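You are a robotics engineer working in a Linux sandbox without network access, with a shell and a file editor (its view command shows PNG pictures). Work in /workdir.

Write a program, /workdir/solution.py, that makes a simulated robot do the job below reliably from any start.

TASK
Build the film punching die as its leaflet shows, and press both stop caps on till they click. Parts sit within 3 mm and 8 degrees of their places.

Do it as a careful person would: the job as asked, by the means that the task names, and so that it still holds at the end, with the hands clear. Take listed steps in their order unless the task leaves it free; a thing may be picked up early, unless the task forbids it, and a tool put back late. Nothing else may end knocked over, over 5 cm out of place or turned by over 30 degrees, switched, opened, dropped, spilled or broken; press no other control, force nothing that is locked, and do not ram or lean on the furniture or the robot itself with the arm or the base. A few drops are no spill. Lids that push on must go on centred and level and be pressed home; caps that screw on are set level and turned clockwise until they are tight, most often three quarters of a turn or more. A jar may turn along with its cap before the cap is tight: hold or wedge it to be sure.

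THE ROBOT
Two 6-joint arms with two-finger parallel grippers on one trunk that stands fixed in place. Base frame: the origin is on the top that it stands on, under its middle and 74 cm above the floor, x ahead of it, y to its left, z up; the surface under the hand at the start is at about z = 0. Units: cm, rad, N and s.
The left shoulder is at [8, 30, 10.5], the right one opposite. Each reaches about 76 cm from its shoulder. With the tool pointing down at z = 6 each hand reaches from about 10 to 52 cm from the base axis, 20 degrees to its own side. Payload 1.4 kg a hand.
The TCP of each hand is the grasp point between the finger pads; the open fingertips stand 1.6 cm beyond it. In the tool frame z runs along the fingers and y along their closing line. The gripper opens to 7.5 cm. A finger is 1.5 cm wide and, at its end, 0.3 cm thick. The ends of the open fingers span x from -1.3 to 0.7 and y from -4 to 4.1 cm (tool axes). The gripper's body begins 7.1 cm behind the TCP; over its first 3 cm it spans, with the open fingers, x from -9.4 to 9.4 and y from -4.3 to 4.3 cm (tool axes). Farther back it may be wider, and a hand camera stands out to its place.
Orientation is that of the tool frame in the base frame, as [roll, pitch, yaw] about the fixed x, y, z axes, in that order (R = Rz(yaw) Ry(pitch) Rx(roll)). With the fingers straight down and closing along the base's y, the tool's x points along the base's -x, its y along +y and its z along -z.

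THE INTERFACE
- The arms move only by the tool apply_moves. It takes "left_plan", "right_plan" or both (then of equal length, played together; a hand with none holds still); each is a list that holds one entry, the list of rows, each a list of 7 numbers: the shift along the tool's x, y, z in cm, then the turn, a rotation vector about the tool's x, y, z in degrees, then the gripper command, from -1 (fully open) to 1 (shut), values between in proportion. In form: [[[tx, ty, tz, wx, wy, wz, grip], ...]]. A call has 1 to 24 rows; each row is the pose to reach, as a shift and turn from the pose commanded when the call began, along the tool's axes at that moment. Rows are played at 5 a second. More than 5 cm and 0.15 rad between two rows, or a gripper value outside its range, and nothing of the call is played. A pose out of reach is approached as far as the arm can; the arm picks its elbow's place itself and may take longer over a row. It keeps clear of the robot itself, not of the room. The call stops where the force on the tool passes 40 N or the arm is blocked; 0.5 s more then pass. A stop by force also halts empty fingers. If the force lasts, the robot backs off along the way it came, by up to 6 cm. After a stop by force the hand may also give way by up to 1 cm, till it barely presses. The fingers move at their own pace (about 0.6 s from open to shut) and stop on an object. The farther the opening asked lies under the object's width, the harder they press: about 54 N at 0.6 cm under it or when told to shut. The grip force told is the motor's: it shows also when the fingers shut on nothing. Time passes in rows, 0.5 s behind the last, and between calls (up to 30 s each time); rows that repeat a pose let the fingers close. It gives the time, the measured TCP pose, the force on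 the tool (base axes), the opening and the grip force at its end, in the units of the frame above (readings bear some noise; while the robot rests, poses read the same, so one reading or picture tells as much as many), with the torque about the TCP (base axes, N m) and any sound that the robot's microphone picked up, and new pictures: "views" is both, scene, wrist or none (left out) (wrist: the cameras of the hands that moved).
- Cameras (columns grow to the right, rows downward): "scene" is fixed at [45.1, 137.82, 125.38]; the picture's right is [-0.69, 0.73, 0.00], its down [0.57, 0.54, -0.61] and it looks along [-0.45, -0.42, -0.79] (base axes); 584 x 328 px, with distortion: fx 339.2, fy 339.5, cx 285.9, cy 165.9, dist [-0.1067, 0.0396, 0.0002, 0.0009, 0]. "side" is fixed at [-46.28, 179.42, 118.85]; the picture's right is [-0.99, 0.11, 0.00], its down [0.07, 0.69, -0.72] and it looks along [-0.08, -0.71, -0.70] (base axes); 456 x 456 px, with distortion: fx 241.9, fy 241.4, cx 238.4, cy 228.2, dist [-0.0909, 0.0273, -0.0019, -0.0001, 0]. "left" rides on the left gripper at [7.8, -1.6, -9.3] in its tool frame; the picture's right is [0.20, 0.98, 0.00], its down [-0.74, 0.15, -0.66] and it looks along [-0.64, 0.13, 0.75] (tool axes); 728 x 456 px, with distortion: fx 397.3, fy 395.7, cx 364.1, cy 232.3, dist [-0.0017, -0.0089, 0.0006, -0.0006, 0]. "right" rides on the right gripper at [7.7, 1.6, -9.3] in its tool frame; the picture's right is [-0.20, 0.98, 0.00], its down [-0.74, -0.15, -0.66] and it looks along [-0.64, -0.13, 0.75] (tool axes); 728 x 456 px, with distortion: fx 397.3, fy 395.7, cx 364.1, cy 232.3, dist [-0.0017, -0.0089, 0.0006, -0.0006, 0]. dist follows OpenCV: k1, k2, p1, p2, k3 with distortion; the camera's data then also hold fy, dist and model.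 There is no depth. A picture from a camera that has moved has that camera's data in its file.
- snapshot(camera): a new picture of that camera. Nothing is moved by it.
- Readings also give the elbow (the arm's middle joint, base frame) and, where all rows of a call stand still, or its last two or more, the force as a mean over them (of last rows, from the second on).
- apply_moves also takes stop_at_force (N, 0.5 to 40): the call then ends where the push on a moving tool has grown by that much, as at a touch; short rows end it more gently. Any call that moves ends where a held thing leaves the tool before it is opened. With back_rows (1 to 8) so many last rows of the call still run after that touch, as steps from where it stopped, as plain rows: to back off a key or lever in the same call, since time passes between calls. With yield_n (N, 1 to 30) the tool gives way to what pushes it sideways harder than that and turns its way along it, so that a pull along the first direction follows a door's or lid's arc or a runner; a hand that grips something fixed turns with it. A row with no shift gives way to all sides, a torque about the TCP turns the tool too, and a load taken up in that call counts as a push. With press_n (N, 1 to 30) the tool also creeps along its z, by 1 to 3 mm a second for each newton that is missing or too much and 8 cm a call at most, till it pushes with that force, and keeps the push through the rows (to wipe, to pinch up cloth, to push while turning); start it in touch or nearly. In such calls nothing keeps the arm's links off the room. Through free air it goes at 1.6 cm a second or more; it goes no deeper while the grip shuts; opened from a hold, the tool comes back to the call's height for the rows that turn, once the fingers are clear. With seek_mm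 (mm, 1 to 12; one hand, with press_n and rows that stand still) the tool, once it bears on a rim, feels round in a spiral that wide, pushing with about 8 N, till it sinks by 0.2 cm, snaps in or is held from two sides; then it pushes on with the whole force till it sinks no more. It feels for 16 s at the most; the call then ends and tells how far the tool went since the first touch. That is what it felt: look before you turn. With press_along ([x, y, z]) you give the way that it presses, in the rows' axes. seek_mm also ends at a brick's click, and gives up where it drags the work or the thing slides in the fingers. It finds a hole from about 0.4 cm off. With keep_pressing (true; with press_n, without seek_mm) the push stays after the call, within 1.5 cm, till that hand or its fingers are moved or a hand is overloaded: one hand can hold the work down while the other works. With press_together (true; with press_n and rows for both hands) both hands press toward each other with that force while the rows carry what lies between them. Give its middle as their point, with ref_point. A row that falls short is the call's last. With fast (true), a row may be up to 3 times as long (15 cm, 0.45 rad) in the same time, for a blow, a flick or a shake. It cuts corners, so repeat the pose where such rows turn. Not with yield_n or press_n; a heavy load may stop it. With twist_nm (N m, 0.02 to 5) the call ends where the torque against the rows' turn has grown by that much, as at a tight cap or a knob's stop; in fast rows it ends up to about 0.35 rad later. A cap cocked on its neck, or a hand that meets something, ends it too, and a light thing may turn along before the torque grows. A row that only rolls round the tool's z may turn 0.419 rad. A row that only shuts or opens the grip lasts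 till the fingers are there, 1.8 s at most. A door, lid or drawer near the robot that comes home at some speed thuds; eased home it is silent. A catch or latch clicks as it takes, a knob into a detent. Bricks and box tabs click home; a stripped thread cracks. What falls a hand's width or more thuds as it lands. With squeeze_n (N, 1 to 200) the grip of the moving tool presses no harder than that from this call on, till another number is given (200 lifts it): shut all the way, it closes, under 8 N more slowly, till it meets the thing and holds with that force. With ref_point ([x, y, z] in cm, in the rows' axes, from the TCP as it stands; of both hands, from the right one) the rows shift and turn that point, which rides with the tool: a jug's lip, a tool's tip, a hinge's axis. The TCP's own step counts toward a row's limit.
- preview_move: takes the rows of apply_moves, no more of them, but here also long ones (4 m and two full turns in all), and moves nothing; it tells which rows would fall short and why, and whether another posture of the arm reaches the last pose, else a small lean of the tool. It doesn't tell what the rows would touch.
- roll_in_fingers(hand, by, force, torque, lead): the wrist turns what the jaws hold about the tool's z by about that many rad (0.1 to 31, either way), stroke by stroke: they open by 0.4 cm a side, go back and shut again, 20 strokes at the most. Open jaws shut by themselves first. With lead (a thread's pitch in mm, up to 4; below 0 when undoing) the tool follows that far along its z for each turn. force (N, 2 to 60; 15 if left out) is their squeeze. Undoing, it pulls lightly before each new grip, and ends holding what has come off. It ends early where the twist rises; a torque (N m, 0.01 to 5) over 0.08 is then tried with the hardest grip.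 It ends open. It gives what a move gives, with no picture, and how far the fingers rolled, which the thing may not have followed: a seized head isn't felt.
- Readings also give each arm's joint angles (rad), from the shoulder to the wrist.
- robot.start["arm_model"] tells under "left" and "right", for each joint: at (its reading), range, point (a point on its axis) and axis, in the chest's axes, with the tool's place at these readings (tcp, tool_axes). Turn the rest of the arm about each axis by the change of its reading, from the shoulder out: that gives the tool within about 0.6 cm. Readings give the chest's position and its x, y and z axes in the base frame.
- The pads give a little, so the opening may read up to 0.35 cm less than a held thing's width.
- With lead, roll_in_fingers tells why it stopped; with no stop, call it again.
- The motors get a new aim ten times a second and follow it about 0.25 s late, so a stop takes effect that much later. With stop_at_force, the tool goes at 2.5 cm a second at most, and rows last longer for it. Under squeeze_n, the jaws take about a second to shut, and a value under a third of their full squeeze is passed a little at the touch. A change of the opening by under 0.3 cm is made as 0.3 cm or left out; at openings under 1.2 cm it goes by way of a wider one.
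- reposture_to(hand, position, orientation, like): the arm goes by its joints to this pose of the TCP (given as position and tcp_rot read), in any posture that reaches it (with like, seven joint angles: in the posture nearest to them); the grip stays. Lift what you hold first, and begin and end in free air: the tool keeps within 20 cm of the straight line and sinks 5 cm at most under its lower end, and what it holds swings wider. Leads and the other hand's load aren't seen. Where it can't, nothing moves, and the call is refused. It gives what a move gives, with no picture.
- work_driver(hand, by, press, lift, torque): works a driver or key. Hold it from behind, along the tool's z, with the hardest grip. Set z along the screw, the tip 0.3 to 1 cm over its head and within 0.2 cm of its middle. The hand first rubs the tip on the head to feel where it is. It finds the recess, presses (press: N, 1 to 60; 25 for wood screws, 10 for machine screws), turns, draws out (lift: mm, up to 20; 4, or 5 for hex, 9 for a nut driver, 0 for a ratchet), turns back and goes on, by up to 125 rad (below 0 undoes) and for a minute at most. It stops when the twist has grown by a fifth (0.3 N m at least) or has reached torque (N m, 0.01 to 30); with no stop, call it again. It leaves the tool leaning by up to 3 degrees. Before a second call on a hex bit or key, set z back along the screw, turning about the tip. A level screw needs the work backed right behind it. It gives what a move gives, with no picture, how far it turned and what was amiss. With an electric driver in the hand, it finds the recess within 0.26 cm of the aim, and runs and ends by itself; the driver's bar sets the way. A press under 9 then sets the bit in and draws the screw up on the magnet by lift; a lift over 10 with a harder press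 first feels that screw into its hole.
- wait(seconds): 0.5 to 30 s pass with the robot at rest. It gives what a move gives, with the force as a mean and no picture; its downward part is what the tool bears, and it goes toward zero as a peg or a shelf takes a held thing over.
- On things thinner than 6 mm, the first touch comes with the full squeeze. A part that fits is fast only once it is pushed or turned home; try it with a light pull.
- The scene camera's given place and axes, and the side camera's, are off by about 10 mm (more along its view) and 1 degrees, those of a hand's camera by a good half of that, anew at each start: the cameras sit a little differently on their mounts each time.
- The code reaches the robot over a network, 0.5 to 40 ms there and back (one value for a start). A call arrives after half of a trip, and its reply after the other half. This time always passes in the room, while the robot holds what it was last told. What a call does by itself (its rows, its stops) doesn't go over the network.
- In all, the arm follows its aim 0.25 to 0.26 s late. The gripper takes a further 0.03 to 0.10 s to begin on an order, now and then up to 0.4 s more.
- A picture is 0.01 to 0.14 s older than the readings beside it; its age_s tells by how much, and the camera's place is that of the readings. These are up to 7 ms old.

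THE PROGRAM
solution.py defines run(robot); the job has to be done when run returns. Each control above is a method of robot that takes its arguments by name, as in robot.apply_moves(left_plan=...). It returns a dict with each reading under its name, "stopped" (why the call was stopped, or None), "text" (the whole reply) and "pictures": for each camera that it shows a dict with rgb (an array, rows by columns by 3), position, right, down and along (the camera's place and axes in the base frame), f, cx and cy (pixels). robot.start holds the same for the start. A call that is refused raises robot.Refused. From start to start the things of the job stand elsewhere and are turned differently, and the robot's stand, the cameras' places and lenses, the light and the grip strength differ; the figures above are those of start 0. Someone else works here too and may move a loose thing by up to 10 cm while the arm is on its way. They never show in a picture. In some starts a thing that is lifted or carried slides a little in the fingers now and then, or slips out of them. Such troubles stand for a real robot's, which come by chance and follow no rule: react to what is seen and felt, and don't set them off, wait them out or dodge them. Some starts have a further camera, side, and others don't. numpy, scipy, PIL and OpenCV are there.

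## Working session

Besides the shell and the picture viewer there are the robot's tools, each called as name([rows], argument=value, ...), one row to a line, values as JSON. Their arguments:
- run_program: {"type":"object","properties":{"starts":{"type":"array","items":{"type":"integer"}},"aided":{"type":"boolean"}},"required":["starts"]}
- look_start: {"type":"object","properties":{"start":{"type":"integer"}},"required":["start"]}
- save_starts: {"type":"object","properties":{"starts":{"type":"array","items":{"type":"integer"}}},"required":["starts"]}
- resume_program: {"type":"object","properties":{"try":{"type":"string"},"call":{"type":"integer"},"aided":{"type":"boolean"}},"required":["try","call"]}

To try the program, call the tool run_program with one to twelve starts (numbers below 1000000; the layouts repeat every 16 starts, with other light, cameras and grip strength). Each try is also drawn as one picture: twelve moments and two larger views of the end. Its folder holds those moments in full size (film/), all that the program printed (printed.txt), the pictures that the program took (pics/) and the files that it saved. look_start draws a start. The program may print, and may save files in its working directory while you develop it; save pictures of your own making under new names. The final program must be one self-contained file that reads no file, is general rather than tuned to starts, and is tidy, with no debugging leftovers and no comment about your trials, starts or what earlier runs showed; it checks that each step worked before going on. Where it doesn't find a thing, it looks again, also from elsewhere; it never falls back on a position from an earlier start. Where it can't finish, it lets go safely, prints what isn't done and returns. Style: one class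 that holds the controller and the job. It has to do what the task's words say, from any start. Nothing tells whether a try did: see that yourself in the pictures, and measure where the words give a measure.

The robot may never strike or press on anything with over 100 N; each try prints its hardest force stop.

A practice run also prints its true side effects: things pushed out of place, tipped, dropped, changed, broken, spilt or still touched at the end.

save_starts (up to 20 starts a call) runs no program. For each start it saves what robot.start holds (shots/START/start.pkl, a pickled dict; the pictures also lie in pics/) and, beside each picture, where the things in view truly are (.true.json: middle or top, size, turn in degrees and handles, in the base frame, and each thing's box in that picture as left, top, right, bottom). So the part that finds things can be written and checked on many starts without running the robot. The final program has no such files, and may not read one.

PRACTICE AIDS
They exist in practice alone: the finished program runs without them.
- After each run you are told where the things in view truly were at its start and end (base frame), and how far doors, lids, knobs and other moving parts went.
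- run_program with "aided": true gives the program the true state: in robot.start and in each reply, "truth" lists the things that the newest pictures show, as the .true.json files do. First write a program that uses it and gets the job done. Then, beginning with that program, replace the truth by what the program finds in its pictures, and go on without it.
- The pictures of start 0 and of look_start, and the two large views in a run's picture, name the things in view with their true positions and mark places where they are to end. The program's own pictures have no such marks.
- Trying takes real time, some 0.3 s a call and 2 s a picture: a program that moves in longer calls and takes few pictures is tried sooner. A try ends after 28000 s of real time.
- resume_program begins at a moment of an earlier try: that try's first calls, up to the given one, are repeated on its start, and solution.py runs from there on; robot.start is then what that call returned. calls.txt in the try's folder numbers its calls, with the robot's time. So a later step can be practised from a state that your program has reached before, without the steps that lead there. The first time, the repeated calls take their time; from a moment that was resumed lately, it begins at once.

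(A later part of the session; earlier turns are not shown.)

```bash
cd /workdir && cat src/f_plan.py
```

```text
    def missing(self, name):
        return len(self.named(name)) - len(self.named(name, "lost")) < PARTS.count(name)

    def blanks_near(self, place):
        return sum(norm(blank - place[:2]) < 1.5 for blank in self.blanks)

    def find_parts(self, views, leeway=0.0):
        """Adds the missing parts that the views show standing."""
        wanted = list(filter(self.missing, dict.fromkeys(PARTS)))
        self.spot_marks(views, [name for name in wanted if name in MARKS])
        offers = [(merit - 0.15 * self.blanks_near(pose[:, 3]), name, pose) for name in wanted if name not in MARKS for merit, pose in self.candidates(name, views)]
        for merit, name, pose in sorted(offers, key=lambda offer: -offer[0]):
            least = (1.38 if KINDS[name].colour == "pale" else 1.15) - leeway
            if merit > least and self.missing(name) and self.clearance(pose[None, :3, 3] + 0.3 * UP, None) > 0.4:
                self.add_thing(name, pose)

    def find_changes(self, views):
        """Places on the bench or on a large thing where something lies that was not there at first, the clearest first."""
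        grid = new_grid((0, -80), (64, 80), 0.25)
        floors, layers = np.zeros(grid.size[::-1], np.float32), []
        present = [t for t in self.things if t.state not in ("held", "lost")]
        for thing in sorted((t for t in present if t.name in MARKS), key=lambda t: t.pose[2, 3] + t.kind.top):
            paint(grid, floors, thing.kind.outline, thing.pose, float(thing.pose[2, 3] + thing.kind.top))
        for view in (view for view in views if view.older):
            self.settle_view(view.older)
            layers.append((view, news_in(self.labelled(view)[0], self.labelled(view.older)[0])))
            for thing in (t for t in present if t.state == "seated" or t.set_down or t.name not in MARKS):
                pixels, seen = project(view, view.camera, carry(thing.pose, thing.kind.shape.corners))
                if seen.any():
                    hull = cv2.convexHull(np.rint(pixels).astype(np.int32))
                    cv2.polylines(cv2.fillConvexPoly(layers[-1][1], hull, (0, 0)), [hull], True, (0, 0), 9)
        chart, found = np.zeros_like(floors), []
        for z in np.unique(floors) if layers else ():
            total = sum(from_above(view, view.camera, layer, grid, z + 0.6) for view, layer in layers)
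            chart = np.where(floors == z, total[..., 0] / np.maximum(total[..., 1], 1.5), chart)
        chart = cv2.GaussianBlur(chart, (0, 0), 0.6 / grid.cell)
        while chart.max() > 0.2:
            patches = cv2.connectedComponents((chart > chart.max() / 2).astype(np.uint8))[1]
            patch = patches == patches.flat[chart.argmax()]
            row, column = np.argwhere(patch).mean(0)
            place = np.r_[grid.low + grid.cell * np.array([column, row]), np.median(floors[patch])]
            if self.over_clutter(place) > 0:
                found.append((chart.max() / 2 ** self.blanks_near(place), place))
            chart[cv2.dilate(patch.astype(np.uint8), np.ones((9, 9))) > 0] = 0
        return [place for strength, place in sorted(found, key=lambda offer: -offer[0]) if strength > 0.2]

    def map_clutter(self, views):
        """Heights that the things which are not of this job may have: no higher than the lowest
        point through which bench is seen, and no steeper than a leaflet on its stand."""
        grid = new_grid((-10, -90), (80, 90), 0.5)
        sights = [self.labelled(view) for view in views]

        def bench_through(z):
            seen = sum(from_above(view, camera, (view.labels == 1).astype(np.float32), grid, z) for view, camera in sights)
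            return cv2.morphologyEx((seen > 0.8).astype(np.uint8), cv2.MORPH_OPEN, np.ones((2, 2)))

        free = bench_through(0)
        for thing in self.things:
            paint(grid, free, thing.kind.outline + 2.5 * unit(thing.kind.outline), thing.pose, 1)
        free = cv2.morphologyEx(free, cv2.MORPH_CLOSE, np.ones((4, 4)))
        inland = grid.cell * cv2.distanceTransform(1 - free, cv2.DIST_L2, 5)
        grid.heights = np.where(free, -9, np.minimum(1.5 + 2 * inland, 27)).astype(np.float32)
        for z in (9, 7, 5, 3):
            grid.heights[(bench_through(z) > 0) & (grid.heights > z)] = z
        self.clutter = grid

    # ------------------------------------------------------------ planning

    def over_clutter(self, points):
        cells = np.clip(np.rint((points[..., :2] - self.clutter.low) / self.clutter.cell).astype(int), 0, np.array(self.clutter.size) - 1)
        return points[..., 2] - self.clutter.heights[cells[..., 1], cells[..., 0]]

    def clearance(self, points, without):
        """The least gap between each set of points and the known things."""
        gaps, middle = np.full(points.shape[:-1], 3.0), points.reshape(-1, 3).mean(0)
        for thing in self.things:
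            if thing is not without and thing.state not in ("held", "lost") and norm(thing.pose[:2, 3] - middle[:2]) < 28:
                low = points[..., 2] < carry(thing.pose, thing.kind.shape.corners)[:, 2].max() + 0.75
                gaps[low] = np.minimum(gaps[low], gap_to(thing.kind.shape, thing.pose, points[low]))
        return gaps.min(-1)

    def rate(self, arm, thing, grasps, pose, rise, slack, spot, allowed=True, keen=2.0):
        """For each grasp of a part at a pose, the tool's pose and a cost: low where the arm is at ease there and
        a rise higher, the wrist is clear, the fingers have room to open by the slack, and the camera sees the spot."""
        tools, openings = pose @ grasps.poses, np.minimum(grasps.widths + 2 * slack, 7.5)
        costs = np.where(allowed, grasps.costs + np.square(norm(tools[:, :2, 3] - arm.points[0, :2]) / 35), np.inf)
        chosen = np.flatnonzero(costs < np.inf)
        joints, miss = joints_for(arm, np.array([tools[chosen], shift(z=rise) @ tools[chosen]]))
        margin = np.minimum(joints - arm.low, arm.high - joints).min((0, 2))
        reached = (miss.max(0) < 0.05) & (margin > 0.04)
        costs[chosen] += np.where(reached, 0.1 / np.maximum(margin, 0.04), np.inf)
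        chosen = chosen[reached]
        if len(chosen):
            hands = {opening: hand_points(opening) for opening in set(openings)}
            points = np.array([carry(tools[k], hands[openings[k]]) for k in chosen])
            over_bench = points[:, hands[openings[0]][:, 2] < -3, 2].min(-1)
            wrists = forward(arm, joints[0, reached] + arm.errors[:6])[2]
            points = np.concatenate([points, wrists[:, 3, None] + WRIST, wrists[:, 4, None] + WRIST], 1)
            gap = np.minimum(self.clearance(points, thing), 4 * over_bench - 1)
            costs[chosen] += np.where(gap > 0.12, 0.6 / np.maximum(gap, 0.12), np.inf) + np.maximum(0, 2 - self.over_clutter(points).min(-1))
            tall = [t for t in self.things if t is not thing and t.state in ("fixed", "seated") and norm(t.pose[:2, 3] - spot[:2]) < 16]
            ring = spot + np.c_[circle(0, 0, 0.5, 6), np.full(6, 0.1)]
            for k in chosen[costs[chosen] < np.inf] if tall else ():
                eye = (tools[k] @ arm.mount)[:3, 3] + UP * rise / 2
                costs[k] += keen * np.any([hidden(t.kind.shape, t.pose, eye, ring) for t in tall], 0).mean()
        costs += self.whim * self.random.random(len(costs))
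        return Bag(arm=arm, alike=grasps.alike, tools=tools, openings=openings, costs=costs, rises=np.full(len(costs), rise), tried=set(), spot=None, then=None)

    def rate_pick(self, arm, thing, pose):
        """Beside a small part the fingers first feel for the bench, where the hand has room down there."""
        grasps, spot = GRASPS[thing.name], pose[:3, 3] + UP * 0.7 * thing.kind.top
        rated = self.rate(arm, thing, grasps, pose, OVER_PARTS - grasps.height, 0.7, spot, keen=5)
        rated.feels = feels = np.zeros(len(rated.costs), bool)
        if (thing.on or thing).name not in MARKS:
            deep = self.rate(arm, thing, grasps, shift(z=0.15 - grasps.height) @ pose, OVER_PARTS - 0.15, 0.7, spot, keen=5)
            feels |= deep.costs < np.inf
            rated.costs = np.where(feels, deep.costs, rated.costs + 4)
            rated.tools[feels], rated.rises[feels] = deep.tools[feels], deep.rises[feels]
        return rated

    def rate_seat(self, arm, thing, pose, rise):
        """The wrist gives way under a firm push unless the hand is nearly upright."""
        grasps, spot = GRASPS[thing.name], pose[:3, 3] + UP * (rise if thing.name not in MARKS else 9)
        return self.rate(arm, thing, grasps, pose, rise + 0.8, 0.35, spot, (grasps.leans < 0.4) | (thing.name not in TIGHT))

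    def rate_spot(self, arm, thing, spot, righting=False):
        """Rates setting a part down on the bench, as it is or turned a quarter toward upright."""
        grasps, pose = GRASPS[thing.name], spot @ righted(thing.kind) if righting else spot
        rated = self.rate(arm, thing, grasps, pose, OVER_PARTS, 0.7, spot[:3, 3] + UP * 9, grasps.righting | (not righting))
        rated.spot, rated.then = pose, thing.kind.then if righting else thing.name
        return rated

    @staticmethod
    def way_down(arm, tool, rise):
        """Joint angles from the travel posture down to a tool pose: travel, overhead, a rise over it, there."""
        there = joints_for(arm, tool)[0]
        near = joints_for(arm, shift(z=rise) @ tool, there)[0]
        outward = (tool[:3, 3] - arm.points[0]) * (1, 1, 0)
        axis = np.cross(UP, unit(outward))
        place = (tool[:3, 3] + unit(outward) * max(0, 13 - norm(outward))) * (1, 1, 0) + UP * max(15.0, tool[2, 3] + rise + 1.5)
        joints, miss = joints_for(arm, np.array([frame(frame(-lean * axis)[:3, :3] @ tool[:3, :3], place) for lean in np.arange(0, 0.9, 0.05)]), near)
        overhead = joints[np.argmin(np.maximum(miss, 0.05) + 30 * np.maximum(0, np.maximum(arm.low - joints, joints - arm.high).max(-1) + 0.03))]
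        travel = np.r_[min(overhead[0], 1.05), TRAVEL, np.clip(overhead[5], -1.9, 1.9)]
        return [travel, np.clip(overhead, arm.low + 0.03, arm.high - 0.03), near, there]

    def low_way(self, arm, tool):
        """Rows that carry the held plate just over the loose parts and round the pillars, to a tool pose over the
        bench or beside one over the base. None if no such way is clear."""
        def level(poses):
            poses[:, 2, 3] = CARRY_HEIGHT + 0.3 - (poses[:, 2, :3] @ rim.T).min(1)
            return poses

        rim, across = carry(arm.hold, rim_of(arm.held.kind.outline)), self.base.pose[:3, 0]
        body, nearer = np.vstack([rim, hand_points(arm.opening)]), np.sign(across @ (self.tool(arm) - tool)[:3, 3])
        aside = 8.0 * (norm((tool @ arm.hold - self.base.pose)[:2, 3]) < 2)
        for bow, side in product((0, 4, -3, 8), (nearer, -nearer)):
            beside, over = joints_for(arm, level(np.array([shift(*side * aside * across) @ tool, tool])), joints_for(arm, tool)[0])[0]
            parts = np.r_[0, np.sin(np.linspace(0, np.pi / 2, len(self.swing(arm, arm.aim, beside, 0.5)) + abs(bow) + 2)) ** 2, 1]
            path = arm.aim + np.outer(parts, beside - arm.aim)
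            poses = true_tool(arm, path)
            poses[:, :3, 3] += np.outer(np.sin(np.pi * parts), side * bow * across)
            path, miss = joints_for(arm, level(poses), path)
            wrists = forward(arm, path + arm.errors[:6])[2]
            points = np.array([np.vstack([carry(pose, body), wrist[3] + WRIST, wrist[4] + WRIST]) for pose, wrist in zip(poses, wrists)])
            gaps = np.minimum(self.over_clutter(points).min(1), [self.clearance(some, None) for some in points])
            if miss.max() < 0.05 and gaps.min() > min(gaps[0] - 0.2, 1.5) and self.is_free(arm, [*path[::1 + len(path) // 22], beside, over], arm.grip):
                return list(path)
        return None

    def is_free(self, arm, path, grip):
        return "short" not in self.robot.preview_move(**self.rows(arm, path, grip))["text"]

    def passable(self, rated, k):
        """Whether the arm gets to a grasp without meeting itself; with little room to spare, it costs more."""
        if k in rated.tried:
            return True
        rated.tried.add(k)
        arm, tool = rated.arm, rated.tools[k]
        self.make_way(arm)
        stops = [arm.aim] + self.way_down(arm, tool, rated.rises[k])
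        path = [joints for a, b, count in zip(stops, stops[1:], (6, 4, 6, 2)) for joints in np.linspace(a, b, count + 1)[1:]]
        for room, more in ((1.2, 2.5), (0.4, np.inf)):
            around = joints_for(arm, np.array([shift(x, y, -room / 2) @ tool for x, y in circle(0, 0, room, 6)]), stops[-1])[0]
            if self.is_free(arm, path + list(around), grip_for(rated.openings[k])):
                return room > 1
            rated.costs[k] += more
        return False

    def best_pair(self, pairs, checked=True):
        """Of rated picks and places, the cheapest two that one grasp joins."""
        while pairs:
            totals = np.array([np.where(place.alike, pick.costs[:, None] + place.costs, np.inf) for pick, place in pairs])
            which, i, j = np.unravel_index(totals.argmin(), totals.shape)
            pick, place = pairs[which]
            if totals.min() == np.inf:
                break
            if not checked or self.passable(pick, i) and self.passable(place, j):
                return Bag(arm=pick.arm, cost=totals.min(), grasp=i, pick=pick, place=place, regrasp=j)
        return None

    def ways_out(self, thing):
        """Level steps that take a part out onto the bench, where an arm is at ease and there is more room round it.
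        The less they go through other things, the better."""
        pose, offers = flat(*thing.pose[:2, 3], yaw_of(thing.pose)), []
        rim = carry(pose, rim_of(thing.kind.outline))
        hemmed = self.clearance(rim, thing)
        for x, y in np.vstack([circle(0, 0, length, 12) for length in (3, 4.5, 6, 8, 11, 14)]):
            points, end = rim + np.linspace(0, 1, 8)[1:, None, None] * (x, y, 0), shift(x, y) @ pose
            gaps = np.minimum(self.clearance(points[..., None, :], thing), np.where(self.over_clutter(points) > 0, 3, -1))
            strain = min(abs(norm(arm.points[0, :2] - end[:2, 3]) - 28) for arm in self.arms.values())
            if gaps[-1].min() > min(hemmed + 0.5, 2):
                offers.append(((np.hypot(x, y) + strain) / 6 - gaps[-1].min() - 3 * min(gaps.min() - min(hemmed, 0.5), 0), end))
        offers = [(cost + min(self.rate_pick(arm, thing, end).costs.min() for arm in self.arms.values()) / 6 + self.whim * self.random.random(), end)
                  for cost, end in sorted(offers, key=lambda offer: offer[0])[:12]]
        return [end[:3, 3] - pose[:3, 3] for cost, end in sorted(offers, key=lambda offer: offer[0])[:6] if cost < np.inf]

    def free_spots(self, thing, righting=False):
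        """Poses in which a part can be set down on the bench, with room round it. Righting needs the arm stretched further."""
        base, turns = self.base.pose, 1 if righting else thing.kind.turns
        rim = rim_of(circle(0, 0, 3.0) if righting else thing.kind.outline + 1.0 * unit(thing.kind.outline))
        yaws = np.arange(0, 2 * np.pi / turns, np.pi / 6) if turns else [0.0]
        hands = {min(self.arms.values(), key=lambda arm: norm(arm.points[0, :2] - pose[:2, 3])).hand for pose in (base, thing.pose)}
        offers = []
        for x in np.arange(14, 47, 2.0):
            for y in base[1, 3] + np.arange(-36, 31, 2.0):
                poses = np.array([flat(x, y, yaw) for yaw in yaws])
                points = np.array([carry(pose, rim) for pose in poses])
                gaps = np.where(self.over_clutter(points).min(-1) > 0, self.clearance(points, thing), -1)
                strain = max(abs(norm(self.arms[hand].points[0, :2] - (x, y)) - (36 if righting else 28)) for hand in hands)
                if gaps.max() > 0.5:
                    offers.append((strain / 6 - gaps.mean(), poses[gaps > 0.5]))
        spots = []
        for _, poses in sorted(offers, key=lambda offer: offer[0]):
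            if len(spots) < (10 if righting else 6) and all(norm(poses[0, :2, 3] - other[0, :2, 3]) > 5 for other in spots):
                spots.append(poses)
        return [pose for poses in spots for pose in poses]

    def plan(self, thing, seat, rise):
        """How to bring a part to its seat (a fallen one: to a spot where it is righted), or where no grasp
        does that well, to a spot on the bench from which one does."""
        def pairs_from(pose):
            picks = {hand: self.rate_pick(arm, thing, pose) for hand, arm in self.arms.items()}
            return [(picks[place.arm.hand], place) for place in places], picks.values()

        places = []
        spots = self.free_spots(thing, True) if thing.kind.then else None
        for arm in self.arms.values():
            rated = [self.rate_seat(arm, thing, seat, rise)] if spots is None else [self.rate_spot(arm, thing, spot, True) for spot in spots]
            places += sorted(rated, key=lambda place: place.costs.min())[:8]
        pairs, picks = pairs_from(thing.pose)
        direct = self.best_pair(pairs)
        if direct and (thing.set_down or thing.on or thing.kind.then
                       or direct.cost < min(pick.costs.min() for pick in picks) + min(place.costs.min() for place in places) + REGRASP_COST):
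            return direct
        ways = [Bag(there=[(pick, self.rate_spot(pick.arm, thing, spot)) for pick in picks if pick.costs.min() < np.inf], onward=pairs_from(spot)[0])
                for spot in self.free_spots(thing)]

        def cost(way, checked=False):
            legs = [self.best_pair(pairs, checked) for pairs in (way.there, way.onward)]
            return sum(leg.cost for leg in legs) if all(legs) else np.inf

        while ways:
            way = min(ways, key=cost)
            hoped = cost(way)
            if not hoped < (direct.cost + REGRASP_COST / 2 if direct else np.inf):
                break
            if cost(way, True) <= hoped:
                return self.best_pair(way.there)
        return direct
```

```bash
cd /workdir && cat src/g_job.py | head -330
```

```text
    # ------------------------------------------------------------ following the parts by sight

    def learn(self, arm):
        """A picture that also improves the calibration."""
        view = self.look(arm)
        self.measure_marks(view, 1.7)
        self.recalibrate()
        self.settle_view(view)
        return view

    def sharpen(self, view, thing, spread):
        """Fits a standing thing, or what it stands on, anew to a picture. False if it is not there.
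        A small part does not show how far away it is, so it keeps its height; a hidden one keeps its place."""
        seen = thing.on or thing
        group = [t for t in self.things if t is seen or t.on is seen]
        movers = [t for t in group if t is seen or t.name in MARKS]
        large = seen.name in MARKS
        tilt = 0.04 * spread if large else 0.002
        turn = spread / (2 + norm(seen.kind.outline).max()) if seen.kind.turns else 1e-4
        spreads = np.array([spread, spread, spread if large or spread > 0.1 else 0.02, tilt, tilt, turn])
        best = None
        for x, y in spread * np.vstack([(0, 0), circle(0, 0, 1.2, 6), circle(0, 0, 2.4, 10)]):
            start = shift(x, y)
            found = fit([self.sight(view, [(t.kind.shape, start @ t.pose) for t in movers], movers)], start @ seen.pose, spreads)
            if best is None and not large and found.count < 22:
                return True
            found.share *= min(1, found.count / 50) if large and spread >= 0.3 else 1
            if best is None or found.share > best.share + 0.06:
                best, move = found, found.move @ start
            if best.share > max(GOOD_FIT, least_fit(seen) + 0.1) or spread < 0.3:
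                break
        if best.share < least_fit(seen):
            return False
        height = seen.pose[2, 3]
        for member in group:
            member.pose = move @ member.pose
        if not large:
            self.slide_to(view, seen, height)
        return True

    @staticmethod
    def slide_to(view, thing, height):
        """Shifts a thing along the line of sight to a height."""
        ray = carry(thing.pose, UP * thing.kind.top) - view.camera[:3, 3]
        thing.pose = shift(*ray * (height - thing.pose[2, 3]) / ray[2]) @ thing.pose

    def see_hold(self, view):
        """Fits the held part to a picture, also where it has slid in the fingers; False if it does not fit. A small part
        does not show how far away it is, so it is only shifted across the line of sight; nor does a block show its lean."""
        arm = self.arms[view.hand]
        shape, pads = arm.held.kind.shape, UP * (TOUCH - 0.8)
        ray = pads - arm.mount[:3, 3]
        along = view.tool @ frame((0, np.arctan2(ray[0], ray[2]), 0), pads)
        sights = [self.sight(view, [(shape, view.tool @ arm.taken)], [arm.held])]
        depth = 0.7 if arm.held.name in MARKS else 0.002
        best = near = fit(sights, along, np.array([0.06, 0.05, 0.06 * depth, 0.002, 0.002, 0.002]))
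        for slide, swing in ((0.3, 0.03), (0.6, 0.08)):
            if best.share < 0.85:
                found = fit(sights, along, np.array([slide, 0.05, slide * depth, 0.002, 0.002 if arm.held.name in BLOCKS else swing, 0.002]))
                best = found if found.share > best.share + 0.1 + abs(found.x[4]) else best
        if best.share < max(least_fit(arm.held), FAIR_FIT):
            return False
        arm.hold = inv(view.tool) @ best.move @ view.tool @ arm.taken
        arm.taken = arm.taken if best is near else arm.hold
        view.riders[1] = (shape, arm.hold)
        return True

    def offset(self, view, goal, spread=0.1):
        """How far a picture shows the held part from a goal on the base."""
        arm = self.arms[view.hand]
        if not self.see_hold(view) and arm.held.name in MARKS:
            raise Setback(f"the {arm.held.name} has shifted in the fingers")
        if not self.sharpen(view, self.base, spread):
            self.sharpen(view, self.base, 0.5)
        return twist(inv(self.base.pose @ goal) @ view.tool @ arm.hold)[:3]

    def hover(self, place, height, thing=None, allowed=True, step=None):
        """Brings a hand to a height over a place; over a thing, shut, with room to go on down to it and
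        sideways by a step. Gives the plan, if an arm gets there."""
        rise, slack = (height - 0.2, -HOVERS.widths[0] / 2) if thing else (0.2, 0.7)
        looks = []
        for arm in self.arms.values():
            looks.append(self.rate(arm, thing, HOVERS, shift(*place + (height - rise) * UP), rise, slack, place + 0.5 * UP, allowed, 5))
            if step is not None:
                looks[-1].costs += self.rate(arm, thing, HOVERS, shift(*place + step + 0.2 * UP), rise, slack, place, allowed, 0).costs
        plan = self.best_pair(list(zip(looks, looks)))
        if plan:
            plan.arm.grip = grip_for(plan.pick.openings[plan.grasp])
            self.come_down(plan.arm, plan.pick.tools[plan.grasp], rise)
        return plan

    def has_colour(self, view, kind, pose):
        """Whether a view shows a part's colour at a pose. Steel may mirror any."""
        inner = carry(pose, (kind.shape.corners + kind.shape.corners.mean(0)) / 2)
        labels = sample(self.labelled(view)[0].labels, project(view, view.camera, inner)[0][None], cv2.INTER_NEAREST)
        return kind.colour == "pale" or np.sum(labels == COLOURS.index(kind.colour) + 1) > 0.4 * np.sum(labels > 0)

    def identify(self, name, place):
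        """Looks from close by whether a small part is at a place, and which way up. It might also be
        another part that somebody has stood there. True if it is the one sought."""
        plan, offers = self.hover(place, OVER_PARTS), [(0.68, None, None)]
        if plan:
            view = self.learn(plan.arm)
            self.go_up(plan.arm)
            for rest, kind in KINDS.items():
                if kind.part == name or not kind.then and rest not in MARKS:
                    yaws = np.arange(0, 2 * np.pi / kind.turns, np.pi / 6) if kind.turns else [0]
                    spread, favour = (0.5, 0.5, 0.1, 0.003, 0.003, 0.25 if kind.turns else 1e-3), 0.1 * (kind.part == name) + 0.04 * (rest == name)
                    fits = [self.fit_thing(view, rest, shift(*place) @ flat(x, y, yaw), spread) for yaw in yaws for x, y in [(0, 0), *circle(0, 0, 0.9, 5)]]
                    offers += [(found.share * min(1, found.count / 50) + favour, rest, found.pose) for found in fits
                               if self.has_colour(view, kind, found.pose) and self.clearance(np.array([(*found.pose[:2, 3], place[2] + 0.5)]), None) > 0.2]
        _, rest, pose = max(offers, key=lambda offer: offer[0])
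        if not rest or KINDS[rest].part != name:
            self.blanks.append(place[:2])
            return False
        self.add_thing(rest, flat(*pose[:2, 3], yaw_of(pose), place[2]))
        return True

    def height_over_seat(self, view, thing):
        """How far over its seat a picture shows a part that has been let go; None if it is not in its guide."""
        thing.state, thing.on, thing.mark = "placed", None, None
        self.sharpen(view, self.base, 0.2)
        tilt = 0.02 if thing.name in MARKS else 0.003
        fits = {z: self.fit_thing(view, thing.name, self.base.pose @ thing.seat @ shift(z=z), (0.03, 0.03, 0.3, tilt, tilt, 0.01), [thing]) for z in (0, 0.7)}
        z = max(fits, key=lambda z: fits[z].share - z / 15)
        if fits[z].share < least_fit(thing) and not self.clicked:
            thing.state = "loose" if thing.name in MARKS and self.sharpen(view, thing, 0.6) else "lost"
            return None
        thing.state, thing.on, thing.pose = "seated", self.base, self.base.pose @ thing.seat
        return z + fits[z].x[2]

    # ------------------------------------------------------------ picking up and setting down

    def pick(self, thing, plan):
        arm, grasps = plan.arm, GRASPS[thing.name]
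        grasp, width = grasps.poses[plan.grasp], grasps.widths[plan.grasp]

        def tips_at(height):
            return thing.pose @ shift(z=height - grasps.height) @ grasp

        def follow(view, spread):
            if not any(self.sharpen(view, thing, wide) for wide in sorted({spread, 0.6})):
                thing.state = "lost"
                raise Setback(f"the {thing.name} is not where it was seen")
            return view

        arm.grip = grip_for(width + 1.6)
        self.come_down(arm, plan.pick.tools[plan.grasp], plan.pick.rises[plan.grasp])
        follow(self.learn(arm), 0.6)
        self.settle(arm, tips_at(thing.kind.tall + 0.5), 0.15, 2)
        view = follow(self.look(arm), 0.2)
        if plan.pick.feels[plan.grasp]:
            self.settle(arm, tips_at(1.0), 0.15, 2)
            touched = self.press(arm, tips_at(0), 9)
            error = self.tool(arm)[2, 3] - tips_at(0)[2, 3]
            if touched and error > 1.5:
                raise Setback(f"the fingers do not get down beside the {thing.name}")
            self.slide_to(view, thing, thing.pose[2, 3] + error * touched)
            self.lift(arm, grasps.height)
        self.settle(arm, tips_at(grasps.height))
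        follow(self.look(arm), 0.1)
        off = twist(inv(self.tool(arm)) @ thing.pose @ grasp)
        self.open_to(arm, 0, squeeze_n=grasps.squeeze)
        if not -0.45 < arm.opening - width < 0.15:
            self.open_to(arm, width + 1.6)
            thing.state = "lost"
            raise Setback(f"the fingers did not get hold of the {thing.name}")
        # The pads square a part up and centre it; only its place and pitch between them stay as they were.
        arm.hold = arm.taken = frame((0, off[4], 0), (off[0], 0, off[2])) @ inv(grasp)
        arm.held, arm.grasp, arm.width = thing, plan.grasp, arm.opening
        thing.state, thing.on = "held", None
        self.lift(arm, plan.pick.rises[plan.grasp])

    def let_go(self, arm, slack):
        thing, arm.held = arm.held, None
        thing.state, thing.pose = "lost", self.tool(arm) @ arm.hold
        self.open_to(arm, GRASPS[thing.name].widths[arm.grasp] + 2 * slack)
        return thing

    @staticmethod
    def regard(plan):
        """Regards the held part as lying in the fingers by the grasp that it is to be laid down with, which is alike."""
        arm, poses = plan.arm, GRASPS[plan.arm.held.name].poses
        turn = poses[arm.grasp] @ inv(poses[plan.regrasp])
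        arm.hold, arm.taken, arm.grasp = arm.hold @ turn, arm.taken @ turn, plan.regrasp

    def set_down(self, plan):
        """Sets the held part on the bench, at the planned spot. A slim one would topple if it were let go under strain."""
        arm, goal, then = plan.arm, plan.place.spot, plan.place.then
        self.regard(plan)
        self.come_down(arm, goal @ inv(arm.hold), OVER_PARTS)
        self.see_hold(self.learn(arm))
        tool = goal @ inv(arm.hold)
        self.settle(arm, shift(z=2.0) @ tool, 0.15, 2)
        self.press(arm, tool, 8, 1.4)
        self.settle(arm, frame(tool[:3, :3], self.tool(arm)[:3, 3] + 0.1 * UP))
        thing = self.let_go(arm, 0.7)
        pose = thing.pose @ thing.kind.own @ inv(KINDS[then].own)
        thing.pose = flat(*pose[:2, 3], yaw_of(pose))
        self.go_up(arm, OVER_PARTS - 0.15)
        if then == thing.name:
            thing.state, thing.mark, thing.set_down = "loose", Bag(pose=thing.pose), True
        else:
            self.identify(thing.kind.part, thing.pose[:3, 3])

    def drag(self, thing):
        """Shifts a part that no grasp reaches out into the open with the shut fingertips: a plate by one of its holes, a small
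        part from behind. A pillar's hole takes only their front corner, which holds across the fingers. True if it tried."""
        def tool():
            return shift(*carry(thing.pose, point)) @ HOVERS.poses[plan.grasp]

        for step in self.ways_out(thing):
            back, sideways = -unit(step) @ thing.pose[:3, :2], np.abs(HOVERS.poses[:, :3, 1] @ unit(step)) > 0.8
            if thing.name in HEAVY:
                points, allowed = [(*WINDOW_AT, thing.kind.top)], HOVERS.leans < 0.6
            elif thing.name in MARKS:
                points, allowed = [(x, 0, thing.kind.top) for x in (-PILLAR_Y, PILLAR_Y)], sideways & (HOVERS.pitches > 0.5)
            else:
                points, allowed = [(*back * (0.9 + (thing.kind.outline @ back).max()), 0.2)], sideways & (HOVERS.leans < 0.6)
            for point in sorted(points, key=lambda point: -self.clearance(carry(thing.pose, [point]), thing)):
                plan = self.hover(carry(thing.pose, point), OVER_PARTS, thing, allowed, step)
                if not plan:
                    continue
                if self.sharpen(self.learn(plan.arm), thing, 0.6):
                    self.settle(plan.arm, shift(z=0.8) @ tool(), 0.15, 2)
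                    self.sharpen(self.look(plan.arm), thing, 0.2)
                    self.settle(plan.arm, shift(z=0.4) @ tool())
                    self.slide(plan.arm, step + unit(step))
                thing.state = "lost"
                self.go_up(plan.arm, OVER_PARTS)
                return True
        return False

    # ------------------------------------------------------------ seating

    def enter(self, arm, goal, rise):
        """Brings the held part into its guide. Each time that it lands on the rim tells something about
        the error of the pictures, most of which lies along the line of sight; the next try allows for it."""
        def tool_at(error, height):
            return self.base.pose @ goal @ shift(*error + UP * height) @ inv(arm.hold)

        name, ray = arm.held.name, unit(carry(inv(arm.hold), arm.mount[:3, 3]))
        causes = np.vstack([0.04 * np.eye(3), 0.09 * ray, 0.05 * unit(ray * (1, 1, 0))])
        errors = (self.random.standard_normal((900, 5)) * self.random.choice((1, 1, 3), (900, 5))) @ causes
        errors = np.vstack([errors, -errors]) * {"die plate": 0.5, "guide plate": 0.5, "top plate": 1.5}.get(name, 1)
        weights, alike = np.ones(len(errors)), caught(errors[:, None] - errors)
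        for tap in range(TAPS):
            error = np.average(errors, 0, weights * alike[(alike @ weights).argmax()])
            for height in (0.6, 0.3, 0.3):
                self.settle(arm, tool_at(error, rise + height), 0.05)
                off = self.offset(self.look(arm), goal) - error
                if norm(off[:2]) < 0.08 and off[2] < rise + 0.45:
                    break
            self.press(arm, tool_at(error, rise - 0.1), 10)
            off = self.offset(self.look(arm), goal)
            if 0.1 < rise - (off - error)[2] < 0.6:
                self.press(arm, shift(z=-0.6) @ self.tool(arm), GRASPS[name].push + min(3 * tap, 12) * (name in TIGHT))
                off = self.offset(self.look(arm), goal)
            sunk = rise - (off - error)[2] > 0.6
            if self.clicked or sunk and norm((off - error)[:2]) < 0.6:
                return off[2]
            if sunk:
                self.lift(arm, rise - off[2])
            below = rise - (off - errors)[:, 2]
            weights *= (1 - 0.8 * caught(off - errors)) * (0.03 + np.exp(-0.5 * np.square((below - 0.04) / 0.09)))
            self.lift(arm, 0.4)
        raise Setback(f"the {name} does not go in")

    def tamp(self, thing, rise):
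        """Has a second look at a part that may not be home, and presses it down with the shut fingertips.
        Gives the heights over its seat that the pictures show."""
        def top():
            return carry(self.base.pose @ thing.seat, UP * thing.kind.tall)

        forces = (25, MOST_FORCE, MOST_FORCE) if thing.name in TIGHT else () if thing.name == "spring" else (12, 20)
        clear = np.clip(rise + 0.8, 2.5, 4)
        plan = self.hover(top(), clear, thing, HOVERS.leans == 0) if forces else self.hover(top(), clear)
        if not plan:
            return []
        arm = plan.arm
        heights = [self.height_over_seat(self.learn(arm), thing)]
        for force in forces:
            if thing.state != "seated" or len(heights) > 1 and self.is_home(thing, heights[-1]):
                break
            tool = shift(*top()) @ HOVERS.poses[plan.grasp]
            self.settle(arm, shift(z=max(heights[-1], 0) + 0.7) @ tool)
            self.press(arm, tool, force)
            self.lift(arm, clear)
            heights.append(self.height_over_seat(self.learn(arm), thing))
        self.go_up(arm, 1.0)
        return heights

    def push_home(self, arm, goal, rise):
        """Takes the held part into its guide and down it, harder each time while a tight one is not home. True once it is."""
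        thing, push = arm.held, GRASPS[arm.held.name].push
        if self.enter(arm, goal, rise) > 1.5 and not self.clicked:
            self.move(arm, self.base.pose @ goal @ shift(z=0.7) @ inv(arm.hold), 0.4, stop_at_force=15)
        for force in (push, 30, MOST_FORCE) if thing.name in TIGHT else (push,):
            self.press(arm, self.base.pose @ goal @ inv(arm.hold), force)
            off = self.offset(self.look(arm), goal)
            if self.is_home(thing, off[2]):
                break
        if not self.clicked and (norm(off[:2]) > 0.7 or off[2] > min(rise - 0.4, 1.0)):
            self.lift(arm, max(rise - off[2], 0) + 0.5)
            raise Setback(f"the {thing.name} is not in its guide")
        return self.is_home(thing, off[2])

    def is_home(self, thing, height):
        """The springs and the top plate settle by their weight, and the caps only click once they have."""
        return self.clicked if thing.name == "cap" else height < (0.7 if thing.name in ("spring", "top plate") else 0.25)

    def seat(self, plan, seat, rise):
        """Puts the held part on its seat, and sees (for a cap: hears) that it is home."""
        arm, thing = plan.arm, plan.arm.held
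        self.regard(plan)
        thing.seat, self.clicked, pushed = seat, False, False
        try:
            self.come_down(arm, self.base.pose @ seat @ inv(arm.hold), rise + 1.2)
            # The top plate hides so much of the base that the calibration is the better guide.
            self.offset(self.learn(arm), seat, 0.15 if thing.name == "top plate" else 0.3)
            pushed = self.push_home(arm, seat, rise)
            self.let_go(arm, 0.35)
        except Setback as setback:
            # A part that slips out over its seat may well have fallen into its guide.
            if arm.held or norm(thing.pose[:2, 3] - (self.base.pose @ seat)[:2, 3]) > 2:
                raise
            print(f"Checking the seat: {setback}.")
            self.open_to(arm, GRASPS[thing.name].widths[arm.grasp] + 0.7)
        self.lift(arm, max(thing.kind.top + 0.6 - GRASPS[thing.name].height, 1.5))
```

```bash
cd /workdir && cat src/g_job.py | tail -n +331
```

```text
        heights = [self.height_over_seat(self.look(arm), thing)]
        self.go_up(arm, rise)
        if thing.state == "lost" or thing.state == "seated" and not (pushed and self.is_home(thing, heights[0])):
            heights += self.tamp(thing, rise)
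        if thing.state != "seated":
            raise Setback(f"the {thing.name} is not on its seat")
        height = min(height for height in heights if height is not None)
        if not self.is_home(thing, height - 0.2):
            thing.state, thing.pose = "loose", shift(z=height) @ thing.pose
            raise Setback(f"the {thing.name} is not home")

    # ------------------------------------------------------------ the job

    def take_stock(self):
        for veer in (0, 0.25, 0.12):
            views = self.survey(veer)
            if self.named("base") and self.named("rack"):
                break
        else:
            raise Setback("the die's base or the dowel rack is nowhere to be seen")
        self.base, self.rack = self.named("base")[0], self.named("rack")[0]
        for x, y in RACK_DOWELS:
            self.add_thing("dowel", self.rack.pose @ shift(x, y)).on = self.rack
        self.find_parts(views)
        self.map_clutter(views)

    def search(self, name, effort):
        """Looks for a part: first from the stations that best see where it last was, then from all, at times shifted."""
        stations = [(arm, station) for arm in self.arms.values() for station in arm.stations]
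        lost = self.named(name, "lost")
        if lost and not effort:
            points = np.c_[np.vstack([circle(*lost[-1].pose[:2, 3], radius) for radius in (3, 8)]), np.ones(32)]

            def worth(pair):
                arm, station = pair
                tool = true_tool(arm, overhead(*station))
                seen = in_sight(arm.view, tool @ arm.mount, points, [(hand_shape(7.5), tool)])
                return (seen / norm(points - (tool @ arm.mount)[:3, 3]) ** 2).sum()

            best = sorted(map(worth, stations))[-4]
            stations = [pair for pair in stations if worth(pair) >= best]
        views = []
        for arm in self.arms.values():
            headings = [heading for _, heading in arm.stations]
            views += self.sweep(arm, [(side, min(max(heading + VEERS[effort], min(headings)), max(headings)))
                                      for owner, (side, heading) in stations if owner is arm], False)
        if name not in MARKS and any(self.identify(name, place) for place in self.find_changes(views)[:3]):
            return
        self.find_parts(views, 0.04 * effort)
        # A dowel that was lost at its hole in the rack, and shows nowhere else, is still in there.
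        for thing, (x, y) in product(lost if name == "dowel" and effort else (), RACK_DOWELS):
            hole = self.rack.pose @ shift(x, y)
            if self.missing(name) and norm(hole[:2, 3] - thing.pose[:2, 3]) < 0.8:
                self.add_thing(name, hole).on = self.rack

    def put_aside(self, arm):
        """Stands the held part on a free spot, to be taken anew."""
        thing = arm.held
        pick = Bag(arm=arm, costs=np.where(np.arange(len(GRASPS[thing.name].poses)) == arm.grasp, 0, np.inf), tried={arm.grasp})
        plan = self.best_pair([(pick, self.rate_spot(arm, thing, spot)) for spot in self.free_spots(thing)])
        if not plan:
            raise Setback(f"there is no room to set the {thing.name} down")
        self.set_down(plan)

    def free_hand(self, arm):
        self.go_up(arm, 3.0)
        if arm.held:
            self.put_aside(arm)

    def install(self, name, seat, rise):
        """Does one step of the leaflet. True once the part is seen on its seat."""
        searches, self.whim, self.blanks, self.clicked = 0, 0.0, [], False
        for _ in range(ROUNDS):
            thing = None
            try:
                for arm in self.arms.values():
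                    self.free_hand(arm)
                while not self.named(name, "loose") and searches < len(VEERS):
                    searches += 1
                    self.search(name, searches - 1)
                if not self.named(name, "loose"):
                    print(f"The {name} is nowhere to be seen.")
                    break
                place = self.base.pose @ seat
                thing = min(self.named(name, "loose"), key=lambda t: norm(t.pose[:2, 3] - place[:2, 3]))
                plan = self.plan(thing, place, rise)
                if not plan:
                    searches = 0 if self.drag(thing) else searches
                    raise Setback(f"no grasp reaches the {thing.name}")
                self.pick(thing, plan)
                searches, thing = 0, None
                if plan.place.spot is None:
                    self.seat(plan, seat, rise)
                    return True
                self.set_down(plan)
            except Setback as setback:
                print(f"Trying again: {setback}.")
                self.whim = min(self.whim + 0.5, 3)
                if thing:
                    thing.troubles += 1
                    thing.state = "lost" if thing.state == "loose" and thing.troubles > 1 else thing.state
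                    self.blanks += [thing.pose[:2, 3]] * (thing.state == "lost")
        return False

    def build(self):
        todo = list(STEPS)
        try:
            self.take_stock()
            while todo and self.install(*todo[0]):
                todo.pop(0)
        except (Setback, self.robot.Refused) as trouble:
            print(f"Giving up: {trouble}.")
        for arm in self.arms.values():
            try:
                self.free_hand(arm)
                self.play(arm, self.swing(arm, arm.aim, HOME))
            except (Setback, self.robot.Refused) as trouble:
                print(f"The {arm.hand} arm stays where it is: {trouble}.")
        print("Not done: " + ", ".join(name for name, _, _ in todo) if todo else "The die is built and both caps have clicked.")


def run(robot):
    DieBuilder(robot).build()
```

```bash
cd /workdir && cat dbg.py lg sm.py t25.py ed.py && grep -n "does not get" runs/042_start271/log.txt runs/042_start271/printed.txt; ls runs | tail -30
```

```text
"""dev hooks: logging, overlays, checkpoints"""
import sys,os,pickle,time; sys.path.insert(0,'/workdir')
from lib import *
import lib
from rec import *
np.set_printoptions(precision=2,suppress=True,linewidth=200)
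LOG=[None];ROB=[None];T0=time.time()
def log(*a):
    if LOG[0] is None: LOG[0]=open('log.txt','w')
    print('[%d]'%ROB[0].n,*a,file=LOG[0],flush=True)
class Abort(BaseException): pass
NSET=[0,4]
def draw(view,cam,movers,blockers=[],scale=2,gamma=.8,im=None,col=(0,255,0)):
    if im is None:
        im=cv2.resize(np.ascontiguousarray(view.rgb[...,::-1]).clip(0,255).astype('u1'),None,fx=scale,fy=scale,interpolation=cv2.INTER_CUBIC)
        im=(255*(im/255.)**gamma).astype('u1')
    for sh,M in movers:
        P=carry(M,edge_samples(sh,carry(inv(M),cam[:3,3]))[0]);P=P[in_sight(view,cam,P,blockers,movers)]
        for p in project(view,cam,P)[0]: cv2.circle(im,tuple(np.round(((p+.5)*scale-.5)*16).astype(int)),12,col,-1,cv2.LINE_AA,4)
    return im
def tw(x): return '(%.2f %.2f %.2f|%.1f %.1f %.1f)'%(*x[:3],*(x[3:]/DEG))
SHOW=[False];OV={}
_fit=lib.fit
def fit(sights,origin,spread,seed=0):
    f=_fit(sights,origin,spread,seed)
    if SHOW[0] and len(sights)==1:
        v,cam,mv,bl=sights[0];name=[k for k,K in KINDS.items() if K.shape is mv[0][0]]
        log('   fit',*name,tw(f.x),'%.2f/%d'%(f.share,f.count))
        n=ROB[0].n;im=OV.get(n);OV.clear();OV[n]=draw(v,cam,[(s,f.move@M) for s,M in mv],bl,im=im,col=(0,255,0) if im is None else (0,0,255))
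        os.makedirs('ov',exist_ok=True);cv2.imwrite('ov/%04d.jpg'%n,OV[n],[1,92])
    return f
lib.fit=fit
def quiet(name):
    g=getattr(DieBuilder,name)
    def w(s,*a,**k):
        o=SHOW[0];SHOW[0]=False
        try: return g(s,*a,**k)
        finally: SHOW[0]=o
    setattr(DieBuilder,name,w)
for n in('survey','find_parts','measure_marks','candidates'): quiet(n)
_read=DieBuilder.read
SKIP=('left_','right_','chest','time_s','left joints','right joints','stops so far')
def read(s,r):
    _read(s,r)
    for l in r.get('text','').split('\n'):
        if l and not l.startswith(SKIP) and ROB[0] is not None: log('   >>',l.split('; the commanded')[0].replace('the force on the tool changed by as much as was asked','force'))
DieBuilder.read=read
def checkpoint(B,name):
    r=B.robot;B.robot=None;rep=B.reply;B.reply=None;pickle.dump((ROB[0].n,B),open(f'ck_{name}.pkl','wb'));B.robot=r;B.reply=rep;log('CHECKPOINT',name)
def begin(robot,ck=None):
    robot=ROB[0]=Recorder(robot);SHOW[0]=True
    if ck is None: return DieBuilder(robot)
    robot.n,B=pickle.load(open(ck,'rb'));B.robot=robot
    for t in B.things: t.kind=KINDS[t.name]
    return B
TN={'dowel':'steel dowel','die plate':'black die plate','guide plate':'brass guide plate','spring':'yellow die spring','top plate':'red top plate','cap':'black stop cap'}
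TRUTH=[None]
_look=DieBuilder.look
def look(s,arm):
    v=_look(s,arm);v.truth=TRUTH[0]=ROB[0].last.get('truth') if hasattr(ROB[0],'last') else None;return v
DieBuilder.look=look
def true_of(name,near=None):
    name=KINDS[name].part;c=[t for t in TRUTH[0] or [] if t['name']==TN.get(name,name)]
    if not c: return None
    return min(c,key=lambda t:norm(np.array(t['centre'][:2])-near[:2])) if near is not None else c[0]
def ts(name,near):
    t=true_of(name,near)
    return '' if t is None else 'TRUE %s yaw %s tilt %s'%(t['centre'],t.get('yaw'),t.get('tilt'))
def wrap(name,before=None,after=None):
    g=getattr(DieBuilder,name,None)
    if g is None: return
    def w(s,*a,**k):
        if before: before(s,*a,**k)
        try: r=g(s,*a,**k)
        except Setback as e:
            if not hasattr(e,'told'):
                e.told=1;log('SETBACK',e);NSET[0]+=1
                if NSET[0]>=NSET[1]: raise Abort()
            raise
        if after: after(s,r,*a,**k)
        return r
    setattr(DieBuilder,name,w)
def _inst(s,name,seat,rise):
    SHOW[0]=True
    k=[i for i,st in enumerate(STEPS) if st[1] is seat][0];checkpoint(s,k);log('STEP',k,name,'t=%.0f real %.0f'%(ROB[0].time,time.time()-T0))
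wrap('install',_inst)
def _plan(s,p,th,*a):
    if p is None: return log('PLAN none')
    g=GRASPS[th.name].poses[p.grasp]
    log('PLAN',th.name,th.pose[:2,3],p.arm.hand,'cost %.1f'%p.cost,'pitch %.2f'%-np.arcsin(g[2,0]),'grasp',p.grasp,p.regrasp,'STAGE %s %s'%(p.place.spot[:2,3],p.place.then) if p.place.spot is not None else '')
wrap('plan',None,_plan)
def _hold(s,arm): return tw(twist(arm.hold@GRASPS[arm.held.name].poses[arm.grasp]))
wrap('pick',None,lambda s,r,th,p:log('PICKED width %.2f'%p.arm.width,'hold',_hold(s,p.arm)))
wrap('press',None,lambda s,r,arm,tool,f,*a:log('  press',f,'dz %.2f'%(s.tool(arm)[2,3]-tool[2,3]),'F',arm.force))
wrap('offset',None,lambda s,r,v,goal,*a:log('  offset',r,'hold',_hold(s,s.arms[v.hand]),ts(s.arms[v.hand].held.name,(v.tool@s.arms[v.hand].hold)[:3,3])))
wrap('enter',None,lambda s,r,*a:log('ENTERED'))
wrap('height_over_seat',None,lambda s,r,v,th:log('HEIGHT',th.name,r if r is None else round(r,2),ts(th.name,th.pose[:3,3])))
wrap('search',lambda s,*a:log('SEARCH',*a))
wrap('put_aside',lambda s,*a:log('PUT ASIDE'))
wrap('set_down',lambda s,*a:log('SET DOWN'))
wrap('tamp',lambda s,*a:log('TAMP'));wrap('seat');wrap('come_down');wrap('go_up')
wrap('find_parts',None,lambda s,r,v,*a:log('THINGS',[(t.name,t.state,t.pose[:2,3].round(1).tolist()) for t in s.things if not a or t.state=='loose' and t is s.things[-1]]))
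def _id(s,r,name,place):
    SHOW[0]=True;t=s.things[-1];log('IDENTIFIED',place,*((t.name,t.pose[:2,3],'%.0f'%(yaw_of(t.pose)/DEG)) if r else ('nothing',)),ts(name,place))
wrap('identify',lambda s,*a:SHOW.__setitem__(0,False),_id)
wrap('find_changes',None,lambda s,r,v:log('CHANGES',r))

def go(robot,ck=None,first=0,most=4,last=12,lost=None):
    NSET[1]=most;B=begin(robot,ck)
    if lost is not None:
        ROB[0].n=lost;B.read(robot.start)
        for A in B.arms.values(): A.aim=A.joints
        pl=(B.base.pose@STEPS[first][1])[:2,3];t=min(B.named(STEPS[first][0],'loose'),key=lambda t:norm(t.pose[:2,3]-pl));t.state='lost';t.pose=flat(*pl)
    if ck:
        DieBuilder.take_stock=lambda s:None;lib.STEPS=STEPS[first:last]
    try: B.build()
    except Abort: print('aborted')
    log('END t=%.0f real %.0f'%(ROB[0].time,time.time()-T0))
CASES=[]
def true_pose(B,name,near):
    """true pose of a part in the program's frame (upright parts: place only), by way of the base"""
    off=OFF[int(os.getcwd().split('start')[-1].split('_')[0])%16];real=flat(27.5,40.5+off)
    t=true_of(name,carry(real@inv(B.base.pose),near))
    return None if t is None else (carry(B.base.pose@inv(real),t['centre']),t)
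OFF=[0,-30,-10,-30,-40,0,-20,-40,-40,-40,-10,-30,-10,-30,-40,-30]
def case(kind,B,v,**k):
    CASES.append(dict(kind=kind,n=ROB[0].n,hand=v.hand,mount=B.arms[v.hand].mount,tool=v.tool,opening=v.opening,joints=v.joints,**k))
def _c_off(s,r,v,goal,*a):
    A=s.arms[v.hand];case('hold',s,v,name=A.held.name,first=A.first,hold=A.hold,grasp=GRASPS[A.held.name].poses[A.grasp],true=true_pose(s,A.held.name,(v.tool@A.hold)[:3,3]),off=r)
wrap('offset',None,_c_off)
def _c_see(s,v):
    A=s.arms[v.hand]
    if getattr(A,'first_of',None) is not A.width or not hasattr(A,'first'): A.first,A.first_of=A.taken,A.width
wrap('see_hold',_c_see)
LASTV=[None]
wrap('look',None,lambda s,v,arm:LASTV.__setitem__(0,v))
def _c_h(s,r,arm,th):
    case('seated',s,LASTV[0],name=th.name,pose=th.pose,true=true_pose(s,th.name,th.pose[:3,3]),things=[(t.name,t.pose) for t in s.things if t is not th and t.state not in('lost','held')],r=r)
wrap('height_over_seat',None,_c_h)
_go=go
def go(*a,**k):
    try: _go(*a,**k)
    finally: pickle.dump(CASES,open('cases.pkl','wb'))
wrap('ways_out',None,lambda s,r,th:log('WAYS',th.name,th.pose[:3,3],th.pose[:3,2],r))
wrap('drag',lambda s,th:log('DRAG',ts(th.name,th.pose[:3,3])),lambda s,r,th:log('DRAGGED',r))
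wrap('low_way',None,lambda s,r,*a:log('LOW',r and len(r)))
#!/bin/bash
# lg RUN [pattern to drop]
grep -v -E "   fit|>> stopped.*: force|CHECKPOINT${2:+|$2}" runs/$1*/log.txt -h | cut -c1-${W:-170}
"""summary of runs: sm.py RUN"""
import sys,glob,re
for d in sorted(glob.glob('/workdir/runs/'+sys.argv[1]+'*'),key=lambda d:int(d.split('start')[1])):
    try: L=open(d+'/log.txt').read().split('\n')
    except OSError: continue
    out=[];cur=''
    for l in L:
        n=l.split(']')[0][1:]
        if ' STEP ' in l: out.append(cur);cur=l.split()[2]+':';taps=0
        elif ' PLAN ' in l: cur+=('L' if ' left ' in l else 'R' if ' right ' in l else '?')+('s' if 'STAGE' in l else '')+('p%s'%m[1] if (m:=re.search(r'pitch (-?0\.[1-9])',l)) else '');taps=0
        elif 'press 9 ' in l: cur+='(%s)'%re.search(r'dz (\S+)',l)[1].replace('0.','.')
        elif 'press 10 ' in l: taps+=1
        elif 'ENTERED' in l: cur+='t%d'%taps
        elif ' HEIGHT ' in l: cur+='h'+re.search(r'HEIGHT \D+ (None|\S+)',l)[1].replace('0.','.') if 'None' not in l else 'hNONE'
        elif 'SETBACK' in l: cur+=' <%s %s> '%(n,l.split('SETBACK the ')[-1])
        elif re.search('SEARCH|TAMP|PUT ASIDE|RAISE',l): cur+=' '+l.split()[1]+'@'+n+' '
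        elif '>> ' in l and not re.search(r': force$|heard: snap$',l): cur+=' {%s %s} '%(n,l.split('>> ')[1][:70])
        elif ' END ' in l: cur+=' '+l
    print(d.split('/')[-1],' '.join(out+[cur]))
import sys,glob;from rec import *
from lib import *
np.set_printoptions(precision=2,suppress=True,linewidth=220)
d=glob.glob('runs/'+sys.argv[1]+'*')[0];a,b=map(int,sys.argv[2].split('-'))
for i,c in enumerate(calls(d)):
    if a<=i<=b and c[0]=='apply_moves':
        h='left' if 'left_plan' in c[1] else 'right';r=c[2];rows=np.array(c[1][h+'_plan'][0])
        print(i,len(rows),rows[-1],{k:v for k,v in c[1].items() if k not in(h+'_plan','views')},'->',np.array(r[h+'_position']),np.array(r[h+'_tcp_rot']),np.array(r[h+'_ft_force']),'t',r['time_s'],'w',r[h+'_gripper_width'])
        for l in r['text'].split('\n'):
            if l and not l.startswith(('left_','right_','chest','time_s','left joints','right joints','stops so far')): print('      ',l[:260])
    if i>b: break
import re
def sub(f,a,b,n=1):
    p='/workdir/src/'+f;s=open(p).read();assert s.count(a)>=1,(f,a);assert n==0 or s.count(a)==n,(f,a,s.count(a));open(p,'w').write(s.replace(a,b))
def fn(f,name,new):
    """replace a whole function or method"""
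    p='/workdir/src/'+f;s=open(p).read()
    m=re.search(r'^( *)def '+name+r'\(.*?(?=\n+\1(def |@|# ---)|\n\n+[^ \n]|\n*\Z)',s,re.S|re.M);assert m,(f,name)
    a=m.start()
    if not new.strip():
        open(p,'w').write(s[:a].rstrip('\n')+s[m.end():]);return
    open(p,'w').write(s[:a]+new.strip('\n')+s[m.end():])
runs/042_start271/log.txt:100:[117] SETBACK the hand does not get to its place
runs/042_start271/log.txt:117:[192] SETBACK the hand does not get to its place
runs/042_start271/printed.txt:1:Trying again: the hand does not get to its place.
runs/042_start271/printed.txt:3:Trying again: the hand does not get to its place.
036_start253
036_start254
036_start255
037_start251
038_start253
039_start251
040_start253
041_start256
041_start257
041_start258
041_start259
041_start260
041_start261
041_start262
041_start263
042_start264
042_start265
042_start266
042_start267
042_start268
042_start269
042_start270
042_start271
042_start272
042_start274
042_start277
042_start279
043_start272
044_start277
045_start271
```

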